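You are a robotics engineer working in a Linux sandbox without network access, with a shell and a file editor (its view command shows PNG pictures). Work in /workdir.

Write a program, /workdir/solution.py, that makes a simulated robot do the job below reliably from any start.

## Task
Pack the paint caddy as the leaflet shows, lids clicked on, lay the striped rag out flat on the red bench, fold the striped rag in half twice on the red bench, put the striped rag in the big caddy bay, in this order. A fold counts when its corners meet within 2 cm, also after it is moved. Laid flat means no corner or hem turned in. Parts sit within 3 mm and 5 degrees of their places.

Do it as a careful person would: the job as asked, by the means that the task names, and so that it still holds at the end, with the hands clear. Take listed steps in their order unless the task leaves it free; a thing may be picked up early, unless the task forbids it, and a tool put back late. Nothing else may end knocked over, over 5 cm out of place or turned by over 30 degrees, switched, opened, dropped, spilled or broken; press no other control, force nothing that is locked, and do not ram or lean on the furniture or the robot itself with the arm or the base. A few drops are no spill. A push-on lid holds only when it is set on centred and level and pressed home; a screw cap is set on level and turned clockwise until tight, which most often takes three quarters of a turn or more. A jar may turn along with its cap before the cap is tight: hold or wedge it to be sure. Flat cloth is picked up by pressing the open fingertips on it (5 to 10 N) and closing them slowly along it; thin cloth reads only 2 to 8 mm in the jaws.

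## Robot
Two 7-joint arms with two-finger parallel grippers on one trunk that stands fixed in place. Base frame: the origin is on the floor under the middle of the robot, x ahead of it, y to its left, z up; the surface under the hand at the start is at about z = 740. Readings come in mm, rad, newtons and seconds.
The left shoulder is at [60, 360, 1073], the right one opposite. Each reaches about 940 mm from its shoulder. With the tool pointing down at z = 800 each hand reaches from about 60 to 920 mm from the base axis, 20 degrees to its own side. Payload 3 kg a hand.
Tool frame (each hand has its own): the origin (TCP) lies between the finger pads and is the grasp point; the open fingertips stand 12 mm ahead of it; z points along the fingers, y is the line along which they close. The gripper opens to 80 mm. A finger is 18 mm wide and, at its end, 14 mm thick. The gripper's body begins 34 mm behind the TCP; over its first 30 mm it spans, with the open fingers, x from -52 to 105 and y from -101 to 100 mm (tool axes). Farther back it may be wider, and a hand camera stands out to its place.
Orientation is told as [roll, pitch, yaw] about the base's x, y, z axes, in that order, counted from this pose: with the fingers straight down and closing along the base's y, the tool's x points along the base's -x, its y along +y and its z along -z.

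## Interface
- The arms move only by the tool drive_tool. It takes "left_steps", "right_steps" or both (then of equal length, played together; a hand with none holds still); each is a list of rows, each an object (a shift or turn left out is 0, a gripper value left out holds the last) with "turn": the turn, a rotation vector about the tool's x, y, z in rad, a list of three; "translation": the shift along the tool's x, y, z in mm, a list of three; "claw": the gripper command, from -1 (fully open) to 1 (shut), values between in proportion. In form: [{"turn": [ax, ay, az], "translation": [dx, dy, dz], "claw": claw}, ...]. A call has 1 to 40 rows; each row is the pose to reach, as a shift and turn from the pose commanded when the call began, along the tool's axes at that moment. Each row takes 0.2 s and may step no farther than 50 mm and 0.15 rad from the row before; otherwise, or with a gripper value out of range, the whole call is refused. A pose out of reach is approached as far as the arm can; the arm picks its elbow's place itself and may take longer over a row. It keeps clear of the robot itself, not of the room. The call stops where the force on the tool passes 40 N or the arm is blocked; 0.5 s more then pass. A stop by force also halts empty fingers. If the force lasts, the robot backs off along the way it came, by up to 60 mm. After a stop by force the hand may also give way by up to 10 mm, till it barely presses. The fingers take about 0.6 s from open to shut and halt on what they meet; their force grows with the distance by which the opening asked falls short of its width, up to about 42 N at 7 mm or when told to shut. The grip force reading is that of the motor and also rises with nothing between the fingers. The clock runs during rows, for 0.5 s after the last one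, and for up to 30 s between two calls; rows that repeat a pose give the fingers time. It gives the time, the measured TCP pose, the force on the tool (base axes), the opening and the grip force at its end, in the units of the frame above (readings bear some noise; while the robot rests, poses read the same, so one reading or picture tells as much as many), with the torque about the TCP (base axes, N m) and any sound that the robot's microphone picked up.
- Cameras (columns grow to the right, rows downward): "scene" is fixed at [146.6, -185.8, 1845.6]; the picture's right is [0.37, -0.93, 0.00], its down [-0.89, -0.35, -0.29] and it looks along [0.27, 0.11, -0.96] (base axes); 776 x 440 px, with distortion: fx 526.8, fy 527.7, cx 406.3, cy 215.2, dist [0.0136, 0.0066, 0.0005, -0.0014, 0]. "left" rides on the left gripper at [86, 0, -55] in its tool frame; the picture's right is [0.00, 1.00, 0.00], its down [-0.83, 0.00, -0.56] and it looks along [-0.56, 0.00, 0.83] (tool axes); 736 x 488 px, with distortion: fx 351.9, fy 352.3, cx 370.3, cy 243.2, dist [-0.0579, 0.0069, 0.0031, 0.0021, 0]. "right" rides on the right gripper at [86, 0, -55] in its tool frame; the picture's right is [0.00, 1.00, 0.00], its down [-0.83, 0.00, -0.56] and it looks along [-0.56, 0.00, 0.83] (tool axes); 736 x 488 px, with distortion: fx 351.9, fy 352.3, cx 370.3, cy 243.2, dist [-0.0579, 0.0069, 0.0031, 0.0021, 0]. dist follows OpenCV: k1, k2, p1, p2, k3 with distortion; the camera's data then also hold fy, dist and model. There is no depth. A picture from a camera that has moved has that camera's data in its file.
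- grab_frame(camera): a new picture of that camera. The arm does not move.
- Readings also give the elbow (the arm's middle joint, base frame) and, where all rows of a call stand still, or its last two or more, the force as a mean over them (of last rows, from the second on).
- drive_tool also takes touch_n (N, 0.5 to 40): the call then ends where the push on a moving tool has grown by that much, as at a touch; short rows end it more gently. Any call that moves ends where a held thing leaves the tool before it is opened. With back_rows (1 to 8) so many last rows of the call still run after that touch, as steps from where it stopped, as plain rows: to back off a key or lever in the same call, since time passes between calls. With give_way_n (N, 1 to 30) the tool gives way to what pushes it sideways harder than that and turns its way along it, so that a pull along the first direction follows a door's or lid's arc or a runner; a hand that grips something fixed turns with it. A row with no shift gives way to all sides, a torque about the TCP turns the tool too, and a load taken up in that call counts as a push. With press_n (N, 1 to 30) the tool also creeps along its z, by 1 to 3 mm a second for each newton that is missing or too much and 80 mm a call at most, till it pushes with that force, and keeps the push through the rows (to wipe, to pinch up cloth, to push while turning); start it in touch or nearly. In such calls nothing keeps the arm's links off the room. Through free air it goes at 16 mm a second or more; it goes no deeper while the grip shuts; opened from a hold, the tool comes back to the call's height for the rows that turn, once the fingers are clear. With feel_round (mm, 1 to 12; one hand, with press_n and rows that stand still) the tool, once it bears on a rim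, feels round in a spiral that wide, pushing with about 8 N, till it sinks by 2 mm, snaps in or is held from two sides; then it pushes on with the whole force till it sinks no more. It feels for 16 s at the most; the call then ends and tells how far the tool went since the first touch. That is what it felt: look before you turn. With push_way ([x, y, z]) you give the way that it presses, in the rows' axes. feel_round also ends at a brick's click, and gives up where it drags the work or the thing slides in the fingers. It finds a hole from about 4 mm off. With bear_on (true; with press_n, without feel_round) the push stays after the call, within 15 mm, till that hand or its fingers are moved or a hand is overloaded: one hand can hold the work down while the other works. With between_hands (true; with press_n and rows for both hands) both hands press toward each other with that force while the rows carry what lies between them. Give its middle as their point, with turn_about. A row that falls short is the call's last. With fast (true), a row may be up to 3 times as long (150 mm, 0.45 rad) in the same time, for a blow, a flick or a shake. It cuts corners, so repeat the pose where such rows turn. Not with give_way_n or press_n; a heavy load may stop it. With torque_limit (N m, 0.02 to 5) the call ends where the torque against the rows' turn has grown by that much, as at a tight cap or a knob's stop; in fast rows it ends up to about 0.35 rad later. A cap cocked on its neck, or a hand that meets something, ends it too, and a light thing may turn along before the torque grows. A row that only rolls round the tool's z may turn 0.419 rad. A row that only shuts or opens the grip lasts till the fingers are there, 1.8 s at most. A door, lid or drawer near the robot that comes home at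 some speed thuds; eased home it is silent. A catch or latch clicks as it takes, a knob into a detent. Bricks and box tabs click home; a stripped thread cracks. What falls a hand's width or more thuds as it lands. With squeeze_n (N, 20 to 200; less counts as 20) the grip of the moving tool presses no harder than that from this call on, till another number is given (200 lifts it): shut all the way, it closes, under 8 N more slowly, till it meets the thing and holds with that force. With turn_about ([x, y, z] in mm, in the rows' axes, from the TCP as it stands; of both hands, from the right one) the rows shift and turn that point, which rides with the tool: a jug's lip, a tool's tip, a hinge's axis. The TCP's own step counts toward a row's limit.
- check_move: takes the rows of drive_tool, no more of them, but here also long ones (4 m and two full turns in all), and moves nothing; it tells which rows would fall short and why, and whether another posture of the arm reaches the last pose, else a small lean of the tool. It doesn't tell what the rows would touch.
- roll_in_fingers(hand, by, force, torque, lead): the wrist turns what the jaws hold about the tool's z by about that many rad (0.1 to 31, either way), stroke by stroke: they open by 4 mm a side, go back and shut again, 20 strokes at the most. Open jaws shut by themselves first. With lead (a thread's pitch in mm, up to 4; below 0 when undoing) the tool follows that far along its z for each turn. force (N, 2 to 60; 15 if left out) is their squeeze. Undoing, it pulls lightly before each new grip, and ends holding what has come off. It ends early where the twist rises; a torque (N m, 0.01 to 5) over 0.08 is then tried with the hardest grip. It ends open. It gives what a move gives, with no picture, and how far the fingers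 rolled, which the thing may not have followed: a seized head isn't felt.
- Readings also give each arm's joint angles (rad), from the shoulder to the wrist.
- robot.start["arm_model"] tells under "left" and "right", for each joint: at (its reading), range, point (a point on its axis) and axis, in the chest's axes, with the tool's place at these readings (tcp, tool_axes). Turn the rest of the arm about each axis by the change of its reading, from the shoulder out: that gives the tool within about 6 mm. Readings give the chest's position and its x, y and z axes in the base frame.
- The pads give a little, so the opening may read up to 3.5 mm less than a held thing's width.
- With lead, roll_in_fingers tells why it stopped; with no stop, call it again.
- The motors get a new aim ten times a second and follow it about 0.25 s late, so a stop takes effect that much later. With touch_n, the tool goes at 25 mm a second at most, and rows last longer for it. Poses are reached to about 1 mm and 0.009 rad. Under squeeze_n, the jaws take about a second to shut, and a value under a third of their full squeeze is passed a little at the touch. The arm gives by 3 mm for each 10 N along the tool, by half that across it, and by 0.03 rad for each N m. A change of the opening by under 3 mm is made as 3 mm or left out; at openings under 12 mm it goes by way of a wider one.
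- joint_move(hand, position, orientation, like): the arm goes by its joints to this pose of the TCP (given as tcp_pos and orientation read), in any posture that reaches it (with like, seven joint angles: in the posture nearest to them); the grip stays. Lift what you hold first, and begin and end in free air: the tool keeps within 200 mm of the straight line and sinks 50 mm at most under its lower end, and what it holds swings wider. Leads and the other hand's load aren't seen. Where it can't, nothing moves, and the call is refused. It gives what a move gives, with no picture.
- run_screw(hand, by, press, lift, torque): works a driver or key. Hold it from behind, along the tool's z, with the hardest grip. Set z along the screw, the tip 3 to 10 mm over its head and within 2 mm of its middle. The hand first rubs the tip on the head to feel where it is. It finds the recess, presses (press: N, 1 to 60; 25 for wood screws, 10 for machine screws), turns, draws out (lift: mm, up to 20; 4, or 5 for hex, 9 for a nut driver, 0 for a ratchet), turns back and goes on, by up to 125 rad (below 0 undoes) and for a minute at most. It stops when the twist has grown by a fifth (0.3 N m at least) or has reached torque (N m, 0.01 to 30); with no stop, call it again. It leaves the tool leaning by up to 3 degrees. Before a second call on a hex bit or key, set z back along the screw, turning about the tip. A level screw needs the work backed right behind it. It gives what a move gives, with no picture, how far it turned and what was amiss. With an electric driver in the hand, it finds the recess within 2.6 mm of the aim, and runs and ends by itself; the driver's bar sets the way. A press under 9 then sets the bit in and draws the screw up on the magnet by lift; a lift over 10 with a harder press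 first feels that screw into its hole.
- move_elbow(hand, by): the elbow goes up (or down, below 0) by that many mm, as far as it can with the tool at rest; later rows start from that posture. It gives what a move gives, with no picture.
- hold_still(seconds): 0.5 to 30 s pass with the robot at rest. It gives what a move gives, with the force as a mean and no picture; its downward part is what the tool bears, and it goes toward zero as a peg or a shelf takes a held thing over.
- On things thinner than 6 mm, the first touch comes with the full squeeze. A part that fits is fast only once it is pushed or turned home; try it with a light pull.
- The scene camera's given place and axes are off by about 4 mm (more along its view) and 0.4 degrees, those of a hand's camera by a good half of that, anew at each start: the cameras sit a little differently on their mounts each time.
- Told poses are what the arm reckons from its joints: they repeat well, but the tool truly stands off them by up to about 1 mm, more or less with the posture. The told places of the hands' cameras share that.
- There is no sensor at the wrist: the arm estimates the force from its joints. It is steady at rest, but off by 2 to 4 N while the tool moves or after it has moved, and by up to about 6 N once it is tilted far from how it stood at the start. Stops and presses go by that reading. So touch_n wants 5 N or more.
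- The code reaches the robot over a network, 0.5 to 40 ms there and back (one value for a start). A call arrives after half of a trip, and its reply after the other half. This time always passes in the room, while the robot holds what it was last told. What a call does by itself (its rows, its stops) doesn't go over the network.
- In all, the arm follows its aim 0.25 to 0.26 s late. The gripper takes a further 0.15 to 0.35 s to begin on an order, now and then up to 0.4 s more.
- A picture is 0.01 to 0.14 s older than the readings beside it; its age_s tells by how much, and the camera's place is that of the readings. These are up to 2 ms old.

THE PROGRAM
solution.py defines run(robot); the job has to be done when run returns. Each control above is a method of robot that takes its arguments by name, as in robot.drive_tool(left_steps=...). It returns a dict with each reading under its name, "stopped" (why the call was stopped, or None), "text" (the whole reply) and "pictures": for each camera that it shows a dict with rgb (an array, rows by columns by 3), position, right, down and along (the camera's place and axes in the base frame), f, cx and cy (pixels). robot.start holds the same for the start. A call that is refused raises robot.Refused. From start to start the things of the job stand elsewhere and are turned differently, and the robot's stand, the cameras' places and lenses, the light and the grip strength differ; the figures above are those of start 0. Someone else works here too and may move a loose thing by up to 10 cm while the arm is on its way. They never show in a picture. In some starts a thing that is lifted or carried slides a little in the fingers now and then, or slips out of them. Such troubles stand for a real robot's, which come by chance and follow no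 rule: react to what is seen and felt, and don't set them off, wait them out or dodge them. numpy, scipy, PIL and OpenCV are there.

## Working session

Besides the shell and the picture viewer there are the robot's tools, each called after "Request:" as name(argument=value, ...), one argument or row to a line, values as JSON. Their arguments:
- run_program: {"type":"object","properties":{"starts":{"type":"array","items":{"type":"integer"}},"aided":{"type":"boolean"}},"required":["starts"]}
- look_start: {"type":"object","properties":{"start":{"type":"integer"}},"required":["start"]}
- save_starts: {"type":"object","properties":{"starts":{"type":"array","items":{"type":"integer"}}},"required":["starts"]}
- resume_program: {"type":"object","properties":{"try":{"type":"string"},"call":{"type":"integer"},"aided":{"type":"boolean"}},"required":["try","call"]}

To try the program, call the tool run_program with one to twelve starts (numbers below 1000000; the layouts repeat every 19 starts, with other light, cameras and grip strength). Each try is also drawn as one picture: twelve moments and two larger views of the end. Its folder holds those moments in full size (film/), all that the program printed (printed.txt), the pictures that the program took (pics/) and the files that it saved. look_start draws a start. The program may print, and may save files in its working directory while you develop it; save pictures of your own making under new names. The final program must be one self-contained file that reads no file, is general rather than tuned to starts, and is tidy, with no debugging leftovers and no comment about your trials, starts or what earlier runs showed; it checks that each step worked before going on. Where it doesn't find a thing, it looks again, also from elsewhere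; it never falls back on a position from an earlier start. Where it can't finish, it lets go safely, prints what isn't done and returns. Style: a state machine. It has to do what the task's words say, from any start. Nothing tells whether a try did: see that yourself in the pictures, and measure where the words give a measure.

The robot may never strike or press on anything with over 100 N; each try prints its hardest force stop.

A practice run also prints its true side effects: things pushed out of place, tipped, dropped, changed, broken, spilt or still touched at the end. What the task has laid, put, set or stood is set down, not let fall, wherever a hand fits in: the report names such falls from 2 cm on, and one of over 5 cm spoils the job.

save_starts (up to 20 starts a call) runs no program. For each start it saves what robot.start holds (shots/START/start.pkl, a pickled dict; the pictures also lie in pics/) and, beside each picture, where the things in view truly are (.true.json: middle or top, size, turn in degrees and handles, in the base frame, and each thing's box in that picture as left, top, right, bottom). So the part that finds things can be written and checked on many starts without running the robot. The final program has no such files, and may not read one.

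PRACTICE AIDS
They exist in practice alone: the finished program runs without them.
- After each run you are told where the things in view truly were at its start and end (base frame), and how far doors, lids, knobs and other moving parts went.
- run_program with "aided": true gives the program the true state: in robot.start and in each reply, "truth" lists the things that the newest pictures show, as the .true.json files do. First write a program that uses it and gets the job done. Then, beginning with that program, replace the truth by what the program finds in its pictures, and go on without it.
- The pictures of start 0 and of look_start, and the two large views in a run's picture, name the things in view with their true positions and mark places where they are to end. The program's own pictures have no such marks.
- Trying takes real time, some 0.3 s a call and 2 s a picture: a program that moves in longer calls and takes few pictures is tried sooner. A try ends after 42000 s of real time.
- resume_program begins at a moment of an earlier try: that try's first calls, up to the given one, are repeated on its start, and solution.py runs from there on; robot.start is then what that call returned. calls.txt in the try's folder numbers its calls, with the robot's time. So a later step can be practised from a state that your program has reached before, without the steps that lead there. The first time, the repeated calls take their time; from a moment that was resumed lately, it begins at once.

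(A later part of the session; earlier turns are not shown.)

```bash
cd /workdir; sed -n 290,362p parts/50_rag.py; cat parts/90_main.py
```

```text
        share = self.outline.area / (RAG_LONG * RAG_SHORT)
        if hems and share > 0.85 and self.smoothed < (1 if neat else 2):
            self.strokes = self.outline.wanting(*hems[0], corners=not self.smoothed)
            return State.SMOOTH_RAG
        if neat:
            self.done = self.folds + 1
            return (State.FOLD_ONCE, State.FOLD_TWICE, State.STOW_RAG)[self.folds]
        return self.begin_anew(hems)

    def begin_anew(self, hems):
        """Spread the rag by a long edge if one lies open; else hang it, if it is folded near a loose corner."""
        self.tips = sorted(self.outline.tips(), key=lambda tip: norm(tip - self.corners[3]))[:1] if self.folds else []
        self.short_hangs, self.done, self.folds = 2 * (self.folds == 2), 0, 0
        return State.SPREAD_RAG if self.spreads < 4 and self.take_edge(hems) else State.HANG_RAG

    def is_neat(self):
        """Whether the outline is the oblong that the folds made so far should give."""
        self.corners = self.outline.corners(self.yaw if self.folds else None)
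        sides, (least, most) = side_lengths(self.corners), NEAT_SIZES[self.folds]
        return ((least < sides.min(axis=1)).all() and (sides.max(axis=1) < most).all()
                and self.outline.gaps(self.corners).max() < 17 and self.outline.area > 0.97 * sides.mean(axis=1).prod())

    def part_in_bay(self):
        """Look into the big bay; gives the middle of what lies in it of the rag, if anything does."""
        site = self.site
        view = site.find_caddy_from_above()
        try:
            self.outline = rag_in_bay(site, view)
        except Setback:
            return None
        cells = self.outline.grid.xy
        inside = self.outline.mask & (abs(within(site.caddy, cells) - BAY_MIDDLE) < BAY_HALF).all(axis=-1)
        depth = ndimage.distance_transform_edt(inside) * self.outline.grid.cell
        return cells[depth > 0.9 * depth.max()].mean(axis=0) if depth.max() > 20 else None

    # -- laying it flat

    def take_edge(self, hems):
        """Pinch both ends of the first of these long edges that is in reach; false if none is."""
        for right, left, way in hems[:2]:
            yaw, poses = between(right, left)[2], {}
            for hand, tip in (("left", left), ("right", right)):
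                spot, square = tip + 20 * self.outline.inward(tip), yaw - SIDE[hand] * math.pi / 2
                poses.update(first_of(self.pinch_pose(hand, spot, square + spin) for spin in (0.0, -0.3, 0.3, -0.6)))
            if len(poses) == 2:
                self.spreads, inward = self.spreads + 1, -way * heading(yaw)
                self.approach(poses, 44)
                self.pinch(tilted(poses, inward, 0.02), 44, 0.4 * inward)
                return True
        return False

    def tip_grip(self, tips, depth):
        """A hand and its pose for pinching the rag this far from one of its tips, and the way that tip points."""
        for hand in HANDS:
            for tip in tips:
                outward = bearing(-self.outline.inward(tip))
                place = at(tip - depth * heading(outward), PINCH_Z)
                choices = itertools.product((0.2, LEAST_BEND), (0.0, -0.15, 0.15, -0.3, 0.3), (-1, -3, 1, 3, -2, 2))
                for bend, lean, spin in choices:
                    poses = {hand: (place, attitude(outward + spin * math.pi / 4, lean))}
                    if wrist_bend(hand, *poses[hand]) > bend and self.can_pinch(poses):
                        return hand, poses, outward
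        raise Setback("the rag is out of reach")

    def hang_rag(self):
        """Lift the rag and trail it onto the bench: what hangs lowest, and lies last, is a corner.

        A tip is taken with a narrow pinch, and with a wide one after a miss. Where layers cling together,
        so that the rag hangs short, a narrow pinch well inside takes the top one alone.
        """
        site, arms = self.site, self.arms
        self.hangs, self.spreads = self.hangs + 1, 0
        depth, opening = (85, 40) if self.short_hangs % 3 == 2 else (55, 60) if self.misses % 2 else (19, 40)


# ---------------------------------------------------------------- the job

RAG_STEPS = ("laid out flat", "folded once", "folded twice", "in the big bay")
MOST_SETBACKS, MOST_STEPS = 24, 160


def run_states(robot, steps, state):
    """Go from state to state till one is reached that is not among these steps."""
    setbacks = 0
    for _ in range(MOST_STEPS):
        if state not in steps:
            return state
        try:
            state = steps[state]()
        except (Setback, robot.Refused) as trouble:
            print(f"Setback in {state.name}: {trouble}")
            setbacks += 1
            state = State.RECOVER if setbacks < MOST_SETBACKS else State.GIVE_UP
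    return State.GIVE_UP


def give_up(robot, packer, folder):
    """Put down what is held, take the hands away and tell what is left undone."""
    for step in (packer.let_go, folder.recover):
        try:
            step()
        except (Setback, robot.Refused) as trouble:
            print(f"Setback while letting go: {trouble}")
    undone = [f"the {title(name)} is not in its place" for name in PARTS if name not in packer.site.packed]
    undone += [f"the rag is not {step}" for step in RAG_STEPS[folder.done:]]
    print("Not done: " + "; ".join(undone) + ".")


def run(robot):
    site = Workplace(robot)
    packer, folder = Packer(site), Folder(site)
    packing = {State.SURVEY: packer.survey, State.CHOOSE: packer.choose, State.SEARCH: packer.search,
               State.NUDGE: packer.nudge, State.PICK: packer.pick, State.SET_DOWN: packer.set_down,
               State.SEAT_POT: packer.seat_pot, State.FIT_LID: packer.fit_lid, State.LAY_BRUSH: packer.lay_brush,
               State.TRIM_BRUSH: packer.trim_brush, State.CHECK_CADDY: packer.check_caddy,
               State.RECOVER: packer.recover}
    folding = {State.READ_RAG: folder.read_rag, State.HANG_RAG: folder.hang_rag, State.SPAN_RAG: folder.span_rag,
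               State.SPREAD_RAG: folder.spread_rag, State.SMOOTH_RAG: folder.smooth_rag,
               State.FOLD_ONCE: folder.fold_over, State.FOLD_TWICE: folder.fold_over, State.TURN_RAG: folder.turn_rag,
               State.STOW_RAG: folder.stow_rag, State.CENTRE_RAG: folder.centre_rag, State.CHECK_BAY: folder.check_bay,
               State.RECOVER: folder.recover}
    state = run_states(robot, packing, State.SURVEY)
    state = run_states(robot, folding, state)
    if state is State.DONE:
        print("Done: the caddy is packed, and the rag lies folded in its big bay.")
    else:
        give_up(robot, packer, folder)
```

```bash
cd /workdir; cat parts/45_cloth.py; cat parts/10_motion.py
```

```text
# ---------------------------------------------------------------- seeing the rag

RAG_LONG, RAG_SHORT, STRIPE_PITCH = 429.0, 292.0, 47.2
QUADRANTS = np.array([(-1, -1), (1, -1), (1, 1), (-1, 1)])


def tint(colours, channel):
    """How far red outweighs another channel."""
    return (colours[..., 0] - colours[..., channel]) / (colours[..., 0] + colours[..., channel] + 1e-3)


def handy(yaw):
    """Of a frame's yaw and its opposite, the one at which the hands can work on its y axis without crossing."""
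    return wrap(yaw + math.pi / 4, math.pi) - math.pi / 4


class Outline:
    """The rag's shape from above: of the cells that look like cloth, the patch with the most stripes."""

    def __init__(self, grid, cloth, blue, shown):
        blobs, count = ndimage.label(ndimage.binary_opening(cloth & shown, np.ones((2, 2))))
        striped = ndimage.sum_labels(blue & (blobs > 0), blobs, np.arange(count + 1)) * grid.cell ** 2
        if striped.max() < 150:
            raise Setback("the rag is not to be seen")
        self.grid = grid
        self.mask = ndimage.binary_fill_holes(blobs == striped.argmax())
        self.blue = blue & self.mask
        contours = cv2.findContours(self.mask.astype(np.uint8), cv2.RETR_EXTERNAL, cv2.CHAIN_APPROX_NONE)[0]
        cells = tuple(max(contours, key=len)[:, 0, ::-1].T)
        self.points = grid.xy[cells]
        self.cut = ndimage.binary_dilation(~shown, iterations=3)[cells]
        self.middle = grid.xy[self.mask].mean(axis=0)
        self.area = self.mask.sum() * grid.cell ** 2
        slope_x, slope_y = np.gradient(cv2.GaussianBlur(self.blue.astype(np.float32), (0, 0), 1.5))
        self.grain = (slope_x + 1j * slope_y) ** 2

    def corners(self, yaw=None):
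        """Where its four straightened sides meet, in the order of QUADRANTS for a frame at about this yaw.

        Without a yaw, the frame's x runs along the longer sides.
        """
        middle, size, degrees = cv2.minAreaRect(self.points.astype(np.float32))
        turn = math.radians(degrees) + (math.pi / 2 if size[0] < size[1] else 0.0)
        turn = handy(turn) if yaw is None else yaw + wrap(turn - yaw, math.pi / 2)
        lines = []
        for angle in turn + np.arange(-2, 2) * math.pi / 2:
            out, along = within(np.array([*middle, angle]), self.points).T
            side = (out > out.max() - 30) & (abs(along) < 0.85 * along.max())
            slope, offset = least_squares(lambda line: line[0] * along[side] + line[1] - out[side] if side.any() else 0,
                                          (0.0, out.max() - 3), loss="soft_l1").x
            normal = heading(angle) - np.clip(slope, -0.3, 0.3) * heading(angle + math.pi / 2)
            lines.append([*normal, normal @ middle + offset + self.grid.cell / 2])
        meeting = np.stack([lines, np.roll(lines, -1, axis=0)], axis=1)
        return np.linalg.solve(meeting[..., :2], meeting[..., 2:])[..., 0]

    def gaps(self, spots):
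        """How far the outline stays from each of these spots."""
        return np.linalg.norm(self.points - spots[:, None], axis=2).min(axis=1)

    def near(self, spot, reach):
        return np.linalg.norm(self.grid.xy - spot, axis=2) < reach

    def inward(self, tip):
        return unit(self.grid.xy[self.mask & self.near(tip, 45)].mean(axis=0) - tip)

    def tips(self):
        """Where the outline comes to a point, those most like a corner first."""
        disc = cv2.getStructuringElement(cv2.MORPH_ELLIPSE, (int(22 / self.grid.cell) * 2 + 1,) * 2).astype(np.float32)
        filled = self.grid.read(cv2.filter2D(self.mask.astype(np.float32), -1, disc / disc.sum()), self.points)
        pointed = (filled == ndimage.minimum_filter1d(filled, 31, mode="wrap")) & (filled < 0.47)
        pointed &= ~ndimage.maximum_filter1d(self.cut, 9, mode="wrap")
        merit = np.linalg.norm(self.points - self.middle, axis=1) / 1500 - filled
        return self.points[pointed][np.argsort(-merit[pointed])]

    def stripes(self, spot, reach):
        """The direction of the stripes near a spot; they run along the rag's long sides."""
        return heading(np.angle(self.grain[self.near(spot, reach)].sum()) / 2 + math.pi / 2)

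    def hems(self, suspect):
        """The long edges that lie open from tip to tip, the cleanest first, and one at a suspect place later.

        Each is given as its right tip, its left tip, and the way it faces along the x of the frame between them.
        A long edge runs with the stripes beside it; with no hem turned in, it also keeps their spacing.
        """
        found, slopes = [], np.arange(-0.2, 0.201, 0.005)
        cells, grain, blue = self.grid.xy[self.mask], self.grain[self.mask], self.blue[self.mask]
        for right, left in itertools.combinations(sorted(self.tips(), key=lambda tip: tip @ (0.35, 1)), 2):
            frame, length = between(right, left), norm(left - right)
            way = -math.copysign(1, within(frame, self.middle)[0])
            out, along = (within(frame, cells) * (way, 1)).T
            close, beside = (-65 < out) & (out < 0), blue & (-105 < out) & (out < -12)
            if not -95 < length - RAG_LONG < 25 or (close & blue).sum() * self.grid.cell ** 2 < 500 or not beside.any():
                continue
            parallel = (grain[close].sum() * np.exp(-2j * frame[2])).real / abs(grain[close]).sum()
            waves = np.exp(2j * math.pi * (out[beside] + 3 - slopes[:, None] * along[beside]) / STRIPE_PITCH).mean(axis=1)
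            best = abs(waves).argmax()
            astray = max(abs(np.angle(waves[best])) * STRIPE_PITCH / math.pi, abs(slopes[best]) * length)
            cost = astray + abs(length - RAG_LONG) / 4 + 8 * (norm(frame[:2] - suspect) < 80)
            if parallel > 0.75:
                found.append((cost - 40 * abs(waves[best]) - 200 * parallel, right, left, way))
        return [hem[1:] for hem in sorted(found, key=lambda hem: hem[0])]

    def wanting(self, right, left, way, corners):
        """Bare spots, or corners, that a flat rag with this long edge would reach, each with its outward way."""
        frame = between(right, left)
        along = within(frame, self.points)[:, 1]
        frame = subframe(frame, -way * (RAG_SHORT / 2 - 2), (along.max() + along.min()) / 2)
        rim = np.array([spot for spot in patch(-1, 1, -1, 1, 4, 6) if abs(spot).max() == 1])
        spots = placed(frame, rim * (RAG_SHORT / 2 - 3, RAG_LONG - np.ptp(along) / 2))
        bare = (self.gaps(spots) > 9) & ~self.grid.read(self.mask, spots) | corners & (abs(rim).min(axis=1) == 1)
        return [(spot, heading(frame[2] + bearing(np.trunc(side)))) for spot, side in zip(spots[bare], rim[bare])]

    def pattern(self, frame, reach):
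        """A pattern, in this frame, by which to find again the part of the outline near the frame's y axis."""
        local = within(frame, self.grid.xy)
        depth = ndimage.distance_transform_edt(self.mask) + ndimage.distance_transform_edt(~self.mask)
        band = (depth * self.grid.cell < 9) & (abs(local[..., 0]) < reach)
        return [(local[band & self.mask][::7], NOT_BARE, 1.0), (local[band & ~self.mask][::7], votes(BARE), 1.0)]


def side_lengths(corners):
    """Lengths of the two sides along x, and of the two along y."""
    return np.linalg.norm(np.roll(corners, -1, axis=0) - corners, axis=1).reshape(2, 2).T


def between(right, left):
    """The frame midway between two spots whose y axis runs from the first to the second."""
    return np.array([*(right + left)[:2] / 2, wrap(bearing(left - right) - math.pi / 2)])


def subframe(frame, x, y, yaw=0.0):
    return np.array([*placed(frame, (x, y)), frame[2] + yaw])


def rag_on_bench(site, views):
    grid = Grid(site.bench, 640, 2.0)
    cells = grid.level(BENCH_Z + 3)
    seen = np.array([view.classes_at(cells) for view in views])
    redness = np.array([tint(view.colours_at(cells), 1) for view in views])
    shown = (seen != HIDDEN) & site.on_bench(cells, 8)
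    if not np.isin(seen[shown], BARE).any():
        raise Setback("the bench is not to be seen")
    bare = shown & (redness > 0.58 * np.median(redness[shown & np.isin(seen, BARE)]))
    return Outline(grid, ~bare.any(axis=0), (seen == BLUE).any(axis=0), shown.any(axis=0))


def rag_in_bay(site, view):
    grid = Grid(placed(site.caddy, BAY_MIDDLE), 260, 1.5)
    cells = grid.level(CADDY_FLOOR + 5)
    seen, warmth = view.classes_at(cells), tint(view.colours_at(cells), 2)
    rim = placed(site.caddy, [[at(BAY_MIDDLE + xy, CADDY_TOP) for xy in border(*(BAY_HALF + 3), 20)]])
    shown = (seen != HIDDEN) & (within(site.caddy, grid.xy)[..., 1] > BAY_MIDDLE[1] - BAY_HALF[1] - 10)
    return Outline(grid, warmth < 0.72 * np.median(tint(view.colours_at(rim), 2)), seen == BLUE, shown)
import contextlib
import enum
import itertools
import math

import cv2
import numpy as np
from scipy import ndimage
from scipy.optimize import least_squares
from scipy.spatial.transform import Rotation

HANDS = ("left", "right")
OTHER = {"left": "right", "right": "left"}
SIDE = {"left": 1.0, "right": -1.0}
UP = np.array([0.0, 0.0, 1.0])
FINGERS_DOWN = np.diag([-1.0, 1.0, -1.0])
TIP = 12.0
JAW = 80.0
SHOULDER = {hand: np.array([60.0, 360.0 * SIDE[hand], 1073.0]) for hand in HANDS}
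WRIST_NEAR, WRIST_FAR, LEAST_BEND = 235.0, 700.0, -0.5
HAND_HULL = np.array([(x, side * y, z) for x, y, z in (
    (0, 36, TIP), (0, 56, -15), (-52, 101, -34), (0, 101, -34), (40, 101, -34), (108, 30, -34), (-85, 30, -100),
    (85, 30, -100), (-85, 85, -100), (0, 85, -100), (85, 85, -100), (-85, 85, -150), (85, 85, -150), (-85, 85, -200),
    (85, 85, -200), (-85, 85, -250), (85, 85, -250)) for side in (-1, 1)])


class Setback(Exception):
    """A step did not work as it should."""


def attitude(yaw=0.0, pitch=0.0, roll=0.0):
    """Tool axes (as columns) for an orientation in the robot's convention."""
    return Rotation.from_euler("xyz", [roll, pitch, yaw]).as_matrix() @ FINGERS_DOWN


def turned(vector):
    return Rotation.from_rotvec(vector).as_matrix()


def turn_between(a, b):
    """Rotation vector, in the axes of a, that takes the axes a to the axes b."""
    return Rotation.from_matrix(a.T @ b).as_rotvec()


def wrap(angle, period=2 * math.pi):
    return (angle + period / 2) % period - period / 2


def heading(angle):
    return np.array([math.cos(angle), math.sin(angle)])


def bearing(vector):
    return math.atan2(vector[1], vector[0])


def norm(vector):
    return float(np.linalg.norm(vector))


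def unit(vector):
    return np.asarray(vector, float) / max(norm(vector), 1e-9)


def at(xy, z):
    return np.array([xy[0], xy[1], z], float)


def wrist_from_shoulder(hand, place, axes):
    """How far the wrist lies from the shoulder along the tool and across it, with the tool at this pose."""
    arm = np.asarray(place, float) - 207 * axes[:, 2] - SHOULDER[hand]
    along = arm @ axes[:, 2]
    return along, np.sqrt(np.maximum((arm * arm).sum(axis=-1) - along ** 2, 0)) - 88


def stretch(hand, place, axes=FINGERS_DOWN):
    return np.hypot(*wrist_from_shoulder(hand, place, axes))


def wrist_bend(hand, place, axes):
    """About what the arm's sixth joint reads with the tool at this pose."""
    along, across = wrist_from_shoulder(hand, place, axes)
    span = np.maximum(np.hypot(along, across), 1)
    return np.arctan2(across, along) - np.arccos(np.minimum((47620 + span ** 2) / (785.6 * span), 1)) - 0.212


def angles(hand, place, axes):
    """Yaw, pitch and roll of a pose, the yaw wound as the wrist can take it, and the wrist's twist."""
    roll, pitch, yaw = Rotation.from_matrix(axes @ FINGERS_DOWN).as_euler("xyz")
    outward = bearing(place - 207 * axes[:, 2] - SHOULDER[hand])
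    twist = wrap(SIDE[hand] * (yaw - outward) + 0.785)
    return np.array([outward + SIDE[hand] * (twist - 0.785), pitch, roll]), twist


def in_reach(hand, place, axes, spare=0.0):
    return (WRIST_NEAR <= stretch(hand, place, axes) <= WRIST_FAR - spare
            and abs(angles(hand, place, axes)[1]) < 2.7)


def clearance(place, axes, opening, points):
    """How far the hand at this pose stays from points that stand on the bench."""
    x, y, z = ((points - place) @ axes).T
    y, half = abs(y), opening / 2
    parts = [(-10, 10, half, half + 16, TIP), (-11, 11, half, half + 28, -15),
             (-52, 40, -1e3, 101, -34), (40, 108, -1e3, 30, -34), (-85, 85, -1e3, 85, -100)]
    return min(np.max([x0 - x, x - x1, y0 - y, y - y1, 2 * (z - front)], axis=0).min()
               for x0, x1, y0, y1, front in parts)


def lowest_of_hand(place, axes, opening):
    corners = [(x, y * side, z) for side in (-1, 1) for x, y, z in (
        (-9, opening / 2 + 14, TIP), (9, opening / 2 + 14, TIP), (-52, 101, -34), (40, 101, -34), (105, 30, -34))]
    return float((place + np.array(corners) @ axes.T)[:, 2].min())


class Arms:
    """Moves the hands through poses given in the base frame."""

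    def __init__(self, robot):
        self.robot = robot
        self.reading = robot.start
        self.aim = {hand: self.pose(hand) for hand in HANDS}
        self.heard = ""
        self.stuck = set()

    def pose(self, hand):
        roll, pitch, yaw = self.reading[hand + "_orientation"]
        return np.array(self.reading[hand + "_tcp_pos"], float), attitude(yaw, pitch, roll)

    def place(self, hand):
        return self.pose(hand)[0]

    def width(self, hand):
        return float(self.reading[hand + "_gripper_width"])

    def force(self, hand):
        return np.array(self.reading[hand + "_contact_force"], float)

    def is_cramped(self, hand):
        joints = self.reading[hand + "_joint angles"]
        return hand in self.stuck or abs(joints[2]) > 1.0 or abs(joints[4]) > 1.4 or joints[5] < 0.1

    def _steps(self, hand, poses):
        origin, axes = self.aim[hand]
        steps = []
        for place, facing, opening in poses:
            step = {"translation": (axes.T @ (place - origin)).tolist(), "turn": turn_between(axes, facing).tolist()}
            if opening is not None:
                step["claw"] = float(np.clip(1 - 2 * opening / JAW, -1, 1))
            steps.append(step)
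        return steps

    def allows(self, hand, route):
        steps = self._steps(hand, [(place, axes, None) for place, axes in route])
        return "short" not in self.robot.check_move(**{hand + "_steps": steps})["text"]

    def play(self, rows, **options):
        """Play rows of (place, axes, opening or None) for each hand; true if a wanted touch ended them."""
        for first in range(0, len(next(iter(rows.values()))), 40):
            part = {hand: poses[first:first + 40] for hand, poses in rows.items()}
            steps = {hand + "_steps": self._steps(hand, poses) for hand, poses in part.items()}
            self.reading = self.robot.drive_tool(**steps, **options)
            stopped, text = self.reading["stopped"], self.reading["text"]
            self.heard += "".join(line for line in text.splitlines() if line.startswith("heard"))
            missed = 0.0
            for hand, poses in part.items():
                (place, facing, _), (here, axes) = poses[-1], self.pose(hand)
                off = max(norm(here - place), 125 * norm(turn_between(axes, facing)))
                self.aim[hand] = (here, axes) if stopped or off > 5 or "press_n" in options else (place, facing)
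                missed = max(missed, off)
            if stopped and "touch_n" in options and "the force on the tool" in stopped:
                return True
            if stopped:
                raise Setback(f"the move was stopped ({stopped})")
            if "out of reach" in text and missed > 6:
                self.stuck |= {hand for hand in part if f"{hand} hand out of reach" in text}
                raise Setback("a hand fell short of its aim")
        return False

    def unwind(self, hand, place, axes):
        """Go to a pose in free air by the joints, ending with the elbow up."""
        (yaw, pitch, roll), twist = angles(hand, place, axes)
        like = [-SIDE[hand] * bearing(place - SHOULDER[hand]), -0.1, 0.0, 2.2, 0.0, 1.0 + pitch, twist - 0.785]
        self.reading = self.robot.joint_move(hand=hand, position=place.tolist(), like=[float(q) for q in like],
                                             orientation=[float(roll), float(pitch), float(wrap(yaw))])
        self.aim[hand] = self.pose(hand)
        self.stuck.discard(hand)

    def route(self, hand, place, axes, height):
        """Poses that lead up to a height, across, round the shoulder if need be, and down to a pose."""
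        start, facing = self.aim[hand]
        first, last = at(start, max(start[2], height)), at(place, max(place[2], height))
        before, after = angles(hand, first, facing)[0], angles(hand, last, axes)[0]
        route = [(first, facing)]
        for share in np.arange(1, 6) / 6:
            via, turn = first + share * (last - first), attitude(*(before + share * (after - before)))
            while stretch(hand, via, turn) < WRIST_NEAR + 10:
                via = via + 5 * unit(at(via - SHOULDER[hand], 0))
            route.append((via, turn))
        return route + [(last, axes), (np.asarray(place, float), axes)]

    def travel(self, routes, speed=240.0, spin=0.7, opening=None, **options):
        """Take hands along routes of (place, axes) together, easing in and out."""
        legs = {}
        for hand, route in routes.items():
            poses = [self.aim[hand]] + [(np.asarray(p, float), a) for p, a in route]
            times = [max(norm(b[0] - a[0]) / speed, norm(turn_between(a[1], b[1])) / spin, 1e-6)
                     for a, b in zip(poses, poses[1:])]
            legs[hand] = poses, np.concatenate([[0.0], np.cumsum(times)])
        needed = max(times[-1] for _, times in legs.values()) / 0.2
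        count = 1
        while True:
            index = np.arange(count)
            pace = np.minimum(1.0, (np.minimum(index, index[::-1]) + 1) * 0.4)
            if pace.sum() >= needed:
                break
            count += 1
        rows = {}
        for hand, (poses, times) in legs.items():
            rows[hand] = []
            gap = opening.get(hand) if isinstance(opening, dict) else opening
            for t in np.cumsum(pace) / pace.sum() * times[-1]:
                k = int(np.clip(np.searchsorted(times, t) - 1, 0, len(poses) - 2))
                share = (t - times[k]) / (times[k + 1] - times[k])
                (p, a), (q, b) = poses[k], poses[k + 1]
                rows[hand].append((p + share * (q - p), a @ turned(share * turn_between(a, b)), gap))
        return self.play(rows, **options)

    def move(self, hand, place, axes=None, **options):
        return self.travel({hand: [(place, self.aim[hand][1] if axes is None else axes)]}, **options)

    def jaws(self, hands, openings, **options):
        """Step the fingers through these openings with the hands at rest."""
        return self.play({hand: [(*self.aim[hand], gap) for gap in openings] for hand in hands}, **options)
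```

```bash
cd /workdir; cat parts/30_cell.py; cat dev/e8.py; echo -------; cat dev/e10.py
```

```text
# ---------------------------------------------------------------- the workplace

class State(enum.Enum):
    SURVEY = enum.auto()
    CHOOSE = enum.auto()
    SEARCH = enum.auto()
    NUDGE = enum.auto()
    PICK = enum.auto()
    SET_DOWN = enum.auto()
    SEAT_POT = enum.auto()
    FIT_LID = enum.auto()
    LAY_BRUSH = enum.auto()
    TRIM_BRUSH = enum.auto()
    CHECK_CADDY = enum.auto()
    READ_RAG = enum.auto()
    HANG_RAG = enum.auto()
    SPAN_RAG = enum.auto()
    SPREAD_RAG = enum.auto()
    SMOOTH_RAG = enum.auto()
    FOLD_ONCE = enum.auto()
    FOLD_TWICE = enum.auto()
    TURN_RAG = enum.auto()
    STOW_RAG = enum.auto()
    CENTRE_RAG = enum.auto()
    CHECK_BAY = enum.auto()
    RECOVER = enum.auto()
    GIVE_UP = enum.auto()
    DONE = enum.auto()


BENCH_HALF = np.array([350.0, 625.0])
BARE = (BENCH, RED)
NOT_BARE = votes(set(range(HIDDEN)) - set(BARE))
BENCH_PATTERN = [(border(*(BENCH_HALF + gap), 30), votes(BARE) if gap < 0 else NOT_BARE, 1.0) for gap in (-14, -4, 4, 14)]
# The leaflet's frame: the origin is the middle of its lower edge, and it leans back along x.
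PAPER = votes((WHITE, WOOD))
LEAFLET_PATTERN = [(patch(4, 16, -204, 204, 2, 24), PAPER, 3.0), (patch(60, 180, -200, 200, 3, 10), PAPER, 2.0),
                   (patch(-14, -5, -204, 204, 2, 24), votes(BARE), 3.0),
                   (patch(4, 60, -218, 218, 5, 2), votes(BARE), 1.5)]
LEAFLET_SLOPE, LEAFLET_TOP = 1.9, BENCH_Z + 265
LEAFLET_POINTS = np.array([(x, y, min(BENCH_Z + 10 + LEAFLET_SLOPE * x, LEAFLET_TOP))
                           for x, y in patch(0, 195, -210, 210, 14, 22)])
CADDY_POINTS = np.array([at(xy, CADDY_TOP) for xy in np.vstack(
    [border(139, 164, 36), patch(-139, 139, -112, -26, 28, 7)])])
OVERVIEWS = [{"left": ((572, 150, 1180), (0, 0.75, 0)), "right": ((586, -380, 1184), (0, 0.8, 0))},
             {"left": ((570, 360, 1180), (0, 0.4, 0)), "right": ((510, -220, 1180), (0, 0.4, 0))},
             {"left": ((668, 450, 1126), (-0.3, 0.55, 0)), "right": ((460, -80, 1150), (0.3, 0.6, 0))}]
PARKING = {"left": (np.array([400.0, 680.0, 1000.0]), attitude(0.5)),
           "right": (np.array([560.0, -400.0, 1070.0]), attitude(0.0, 0.35, 0.45))}


class Workplace:
    """The robot, and what it has found out about the bench and the things on it."""

    def __init__(self, robot):
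        self.robot = robot
        self.arms = Arms(robot)
        self.mounts, self.gains, self.doubts = {}, {}, 0
        self.bench = self.caddy = self.leaflet = None
        self.things = {}
        self.packed = set()
        self.busy = []
        self.grid = Grid((620, 0), 760, 4.0)
        self.bare = np.zeros(self.grid.xy.shape[:2], bool)
        self.clutter = np.zeros((0, 3))

    def look(self, hand):
        picture = self.robot.grab_frame(camera=hand)["pictures"][hand]
        if hand not in self.gains:
            self.gains[hand] = white_balance(picture["rgb"])
        return View(picture, self.arms.width(hand), self.mounts.get(hand, np.zeros(6)), self.gains[hand])

    def look_at(self, hand, target, distance, axes):
        """Point the hand's camera at a place from this distance and take a picture."""
        place = target - axes @ (CAMERA_PLACE + distance * CAMERA_AXES[2])
        outward = unit(at(place - SHOULDER[hand], 0))
        for _ in range(60):
            span = stretch(hand, place, axes)
            if WRIST_NEAR + 15 < span < WRIST_FAR - 10 and clearance(place, axes, JAW, self.obstacles()) > 25:
                break
            place = place + (8 * outward if span <= WRIST_NEAR + 15 else 3 * UP - 8 * outward)
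        self.go(hand, place, axes, opening=JAW)
        return self.look(hand)

    def overview(self, number):
        """A picture from each hand, high above the bench; each number gives other points of view."""
        rounds, index = divmod(number, len(OVERVIEWS))
        aside = 25.0 * min(rounds, 1) * heading(math.pi + 1.2 * math.sin(2.4 * rounds))
        self.arms.travel({hand: self.way(hand, place + at(aside, 0), attitude(*turn))
                          for hand, (place, turn) in OVERVIEWS[index].items()}, opening=JAW)
        return [self.look(hand) for hand in HANDS]

    def goal(self, name):
        """A pot, a lid or the brush where the leaflet shows it."""
        kind, paint = name
        spot, z = {"pot": (HOLES.get(paint), CADDY_FLOOR + 31), "lid": (HOLES.get(paint), CADDY_FLOOR + 60),
                   "brush": (SLOT_MIDDLE, SLOT_FLOOR + BRUSH_THICK / 2)}[kind]
        return Thing(kind, paint, at(placed(self.caddy, spot), z), turned(UP * self.caddy[2]))

    def ground(self, xy):
        """Height of what a thing at this place stands on."""
        local = within(self.caddy, xy[:2])
        if (abs(local) > CADDY_HALF).any():
            return BENCH_Z
        return CADDY_FLOOR if (abs(local - BAY_MIDDLE) < BAY_HALF).all() else CADDY_TOP

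    def on_bench(self, points, margin):
        return (abs(within(self.bench, points)[..., :2]) < BENCH_HALF - margin).all(axis=-1)

    def beside_caddy(self, points):
        """Distance of points from the caddy's sides."""
        return np.linalg.norm(np.maximum(abs(within(self.caddy, points)[..., :2]) - CADDY_HALF, 0), axis=-1)

    def beside_leaflet(self, points):
        local = within(self.leaflet, points)[..., :2] - (100, 0)
        return np.linalg.norm(np.maximum(abs(local) - (100, 210), 0), axis=-1)

    def room(self, points):
        """Distance of points from the bench's edges, the caddy and the leaflet."""
        inside = (BENCH_HALF - abs(within(self.bench, points)[..., :2])).min(axis=-1)
        return np.min([inside, self.beside_caddy(points), self.beside_leaflet(points)], axis=0)

    def above_furniture(self, points):
        """How well points in space keep clear of the caddy and the leaflet."""
        height = points[..., 2]
        before = (height - BENCH_Z - 10) / LEAFLET_SLOPE - within(self.leaflet, points)[..., 0]
        leaflet = np.max([self.beside_leaflet(points), before, height - LEAFLET_TOP], axis=0) - 11
        return np.minimum(leaflet, np.maximum(self.beside_caddy(points), 2 * (height - CADDY_TOP)))

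    def obstacles(self, without=None):
        parts = [self.clutter, np.array([[0.0, 0.0, 0.0]])]
        parts += [thing.outline() for name, thing in self.things.items() if name != without]
        parts += [self.goal(name).outline() for name in self.packed if name != without]
        parts += [placed(pose, points) for pose, points in ((self.caddy, CADDY_POINTS), (self.leaflet, LEAFLET_POINTS))
                  if pose is not None]
        return np.vstack(parts)

    def lifted(self, place, axes, opening):
        """The lowest place above this one at which the hand is clear of everything."""
        points = self.obstacles()
        while clearance(place, axes, opening, points) < 6:
            place = place + 2 * UP
        return place

    def way(self, hand, place, axes, load=None):
        """The lowest route on which the hand and its load pass over everything."""
        points = self.obstacles(load.name if load else None)
        start = self.arms.aim[hand][0]
        floor = BENCH_Z + 60 if norm((place - start)[:2]) > 15 else BENCH_Z
        for height in np.arange(max(min(start[2], place[2]), floor), BENCH_Z + 330, 10).tolist() + [BENCH_Z + 330]:
            route = self.arms.route(hand, place, axes, height)
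            poses = [(p + share * (q - p), a @ turned(share * turn_between(a, b)))
                     for (p, a), (q, b) in zip(route, route[1:-1]) for share in (0.0, 0.25, 0.5, 0.75, 1.0)]
            if all(self._passes(*pose, points, load) for pose in poses):
                break
        return route

    @staticmethod
    def _passes(place, axes, points, load):
        points = points[(abs(points - place)[:, :2] < 230).all(axis=1) & (points[:, 2] > place[2] - 130)]
        if load is not None:
            shape = load.carried(place, axes).outline()
            low, high = shape.min(axis=0) - (20, 20, 16), shape.max(axis=0) + (20, 20, 1e3)
            if low[2] < BENCH_Z + 10 or ((points > low) & (points < high)).all(axis=1).any():
                return False
        return not len(points) or min(clearance(place, axes, gap, points) for gap in (0, JAW)) > 24

    def go(self, hand, place, axes, load=None, opening=None):
        """Take a hand to a pose while the other one, unless it holds the rag, gets out of its way."""
        routes = {hand: self.way(hand, place, axes, load)}
        other = OTHER[hand]
        aside, facing = PARKING[other]
        aside = aside + (0, SIDE[other] * max(420 - SIDE[other] * (aside - place)[1], 0), 0)
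        if other not in self.busy and norm(self.arms.aim[other][0] - aside) > 20:
            routes[other] = self.way(other, aside, facing)
        self.arms.travel(routes, opening={hand: opening})

    def find_furniture(self, views):
        """Find the bench, the caddy and the leaflet, and blank out the last two; true if all are known."""
        if self.bench is None:
            bench, score = match_pattern(views, BENCH_PATTERN, BENCH_Z, (650, 0), 300,
                                         np.radians(np.arange(-16, 16.1, 1)), 4.0)
            if score < 0.2:
                return False
            self.bench = bench
        caddy, score = max((find_pattern([view], CADDY_PATTERN, CADDY_TOP, self.bench, 520) for view in views[1::2]),
                           key=lambda found: found[1])
        if score < 0.45:
            return False
        self.caddy = caddy
        for view in views:
            self.hide_caddy(view)
        leaflet, score = match_pattern(views, LEAFLET_PATTERN, BENCH_Z, self.bench, 520,
                                       self.bench[2] + np.radians(np.arange(-40, 40.1, 2)), 4.0)
        if score > 0.3 and self.on_bench(placed(leaflet, (100, 0)), 60):
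            self.leaflet = leaflet
        for view in views if self.leaflet is not None else ():
            self.hide_leaflet(view)
        return self.leaflet is not None

    def hide_caddy(self, view):
        view.hide(placed(self.caddy, [at(xy, z) for xy in border(*CADDY_HALF, 6) for z in (BENCH_Z, CADDY_TOP)]))

    def hide_leaflet(self, view):
        view.hide(placed(self.leaflet, np.vstack([LEAFLET_POINTS, np.minimum(LEAFLET_POINTS, BENCH_Z)])))

    def find_caddy_from_above(self):
        """Look down into the big bay and note where the caddy is; gives the picture."""
        for distance in (330, 430):
            view = self.look_at("right", at(placed(self.caddy, BAY_MIDDLE + (50, 0)), CADDY_FLOOR), distance,
                                attitude(self.caddy[2], 0.5))
            pose, score = find_pattern([view], CADDY_PATTERN, CADDY_TOP, self.caddy, 130)
            if score > 0.3:
                self.caddy = fit_edges(view, pose, CADDY_EDGES)[0]
                return view
        raise Setback("the caddy is not to be seen")

    def calibrate_camera(self, hand):
        """Find how the hand's camera sits on its mount by looking at the caddy from several sides."""
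        target = at(placed(self.caddy, (-20, -50 if hand == "right" else 20)), CADDY_TOP)
        outward = bearing(target - SHOULDER[hand])
        stands = {"right": ((0.8, 0.35, 330), (0.0, 0.0, 240), (-0.8, 0.35, 300)),
                  "left": ((0.6, 0.0, 400), (0.0, -0.2, 330), (-0.6, 0.0, 400))}[hand]
        views = [self.look_at(hand, target, distance + 25 * self.doubts, attitude(outward + yaw, pitch))
                 for yaw, pitch, distance in stands]
        mount, caddy, agreement = max((calibrate(views, self.caddy, depth) for depth in range(-12, 13, 6)),
                                      key=lambda fit: fit[2])
        if agreement < (0.76 if hand == "right" else 0.58) - 0.08 * self.doubts or norm(mount[:3]) > 22:
            self.doubts += 1
            raise Setback(f"the {hand} camera's pictures of the caddy disagree")
        self.mounts[hand] = mount
        if hand == "right":
            self.caddy = caddy

    def confirm_caddy(self, view, load=None):
        """Refine the caddy's pose in a close picture; false if it is not where it was."""
        blockers = [self.goal(name) for name in self.packed] + ([load] if load else [])
        pose, support, agreement = fit_edges(view, self.caddy, CADDY_EDGES, [b for b in blockers if b.kind in SIZES])
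        needed = (0, 21) if load and load.kind == "brush" else (8, 30)
        if (support < needed).any() or agreement < 0.55 or norm((pose - self.caddy)[:2]) > 6:
            return False
        if support[0] > 15:
            self.caddy = pose
        return True

    def map_bench(self, views):
        """Note where the bench is bare, and take whatever else lies on it for a heap of cloth."""
        cells = self.grid.level(BENCH_Z)
        seen = np.array([view.classes_at(cells) for view in views])
        usable = self.on_bench(cells, 8) & (self.beside_caddy(cells) > 6) & (self.beside_leaflet(cells) > 6)
        self.bare = np.isin(seen, BARE).any(axis=0)
        for thing in self.things.values():
            index = np.round((thing.outline()[:, 1::-1] - self.grid.origin[::-1]) / self.grid.cell).astype(np.int32)
            under = cv2.fillConvexPoly(np.zeros(self.bare.shape, np.uint8), cv2.convexHull(index), 1)
            self.bare |= ndimage.binary_dilation(under, iterations=2)
        heap = ndimage.binary_opening(usable & ~self.bare & (seen != HIDDEN).any(axis=0), iterations=4)
        blobs, count = ndimage.label(heap)
        pale = ndimage.sum_labels((seen == WHITE).any(axis=0), blobs, np.arange(count + 1)) * self.grid.cell ** 2
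        heap &= pale[blobs] > 4000
        depth = ndimage.distance_transform_edt(heap) * self.grid.cell
        self.clutter = np.dstack([self.grid.xy, BENCH_Z + np.minimum(8 + 1.6 * depth, 65)])[::2, ::2][heap[::2, ::2]]
        self.bare = usable & ~heap & (seen != HIDDEN).any(axis=0)

    def retreat(self):
        """Lift the free hands clear, and bring an arm that is stuck or cramped back to an easy posture."""
        arms = self.arms
        for hand in sorted(set(HANDS) - set(self.busy), key=lambda h: -arms.place(h)[2]):
            for outward in (0, 40):
                place = arms.aim[hand][0]
                apart = at(place - arms.aim[OTHER[hand]][0], 0)
                clear = at(place + unit(apart) * np.clip(290 - norm(apart), 0, 50), max(place[2], BENCH_Z + 170))
                with contextlib.suppress(Setback):
                    if norm(clear - place) > 1:
                        arms.move(hand, clear + outward * unit(at(place - SHOULDER[hand], 0)))
                    break
        for hand in HANDS:
            if hand not in self.busy and arms.is_cramped(hand) and arms.place(hand)[2] > BENCH_Z + 75:
                arms.unwind(hand, *PARKING[hand])
def observe(site, hand, target, yaw, dist=230, pitch=0.9):
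    keep = site.busy; site.busy = list(HANDS)
    site.look_at(hand, target, dist, attitude(yaw, pitch)); site.busy = keep
def run(robot):
    site = dev_site(robot); f = Folder(site); arms = site.arms; f.spot = np.array([510., 200]); f.folds = 2; f.yaw = 0.0
    robot.drive_tool(left_steps=[{}], right_steps=[{}], squeeze_n=200)
    f.see("left", f.spot, 290); f.is_neat()
    hem = between(f.corners[0], f.corners[3]); half = norm(f.corners[0] - f.corners[3]) / 2
    T(site, 'before', hem, None)
    X0, W0, W1, INSET = 16, 36, 22, 16
    inward = heading(hem[2])
    poses = f.pinch_pose("left", placed(hem, (X0 + W0 / 2, half - INSET)), hem[2] - math.pi / 2, (0.1, 0.0, 0.2))
    poses = shifted(poses, np.zeros(3), 3 * UP)
    f.approach(poses, W0)
    f.follow([shifted(poses, np.zeros(3), 22 * UP)], opening=W0)
    f.follow([poses], touch_n=10)
    arms.jaws(["left"], [W0] * 3, press_n=6)
    T(site, 'pressed', hem, 'left')
    gaps = [W0] * 3 + [*np.linspace(W0, W1, 4), W1, W1, W1]
    lag = [W0, *gaps[:-1]]
    arms.play({"left": [(arms.aim["left"][0] + at(inward, 0) * (W0 - l) / 2, poses["left"][1], g) for g, l in zip(gaps, lag)]}, press_n=6)
    T(site, 'closed', hem, 'left')
    arms.move("left", arms.aim["left"][0] + 50 * UP, speed=60)
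    T(site, 'lifted', hem, 'left')
    place = at(placed(hem, (34, half - INSET)), PINCH_Z + 2); axes = poses["left"][1]
    arms.move("left", place + 45 * UP, opening=0)
    arms.move("left", place, speed=60)
    arms.jaws(["left"], [0] * 3, press_n=5)
    T(site, 'flattened', hem, 'left')
    arms.move("left", place + 60 * UP, speed=90)
    T(site, 'after', hem, 'left')
    f.see("left", f.spot, 290); f.is_neat()
-------
def run(robot):
    global STOW_HOLD, STOW_OPENING, STOW_TILT, PINCH_FORCE
    site = dev_site(robot); f = Folder(site); arms = site.arms; f.spot = np.array([510., 200]); f.folds = 2; f.yaw = 0.0
    robot.drive_tool(left_steps=[{}], right_steps=[{}], squeeze_n=200)
    f.see("left", f.spot, 290); f.is_neat()
    for _ in range(2):
        f.turn_rag(); f.see("left", f.spot, 290); f.is_neat()
    site.retreat()
    STOW_HOLD, STOW_OPENING, STOW_TILT, PINCH_FORCE = VARIANT
    STOW_PATH[-1] = (STOW_HOLD / 2, 774, -0.3); STOW_PATH[-2] = (STOW_HOLD / 2 + 47, 790, -0.25)
    fr = subframe(site.caddy, 0, 0, -math.pi / 2)
    T(site, 'staged', fr, None)
    tc = f.take_crease
    def take(frame): tc(frame); T(site, 'pinched', fr, 'right')
    f.take_crease = take
    print(f.stow_rag())
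    T(site, 'bay', fr, 'right')
    f.part_in_bay(); f.yaw = site.caddy[2] - math.pi / 2; f.is_neat()
VARIANT = 62, 72, .045, 10
```

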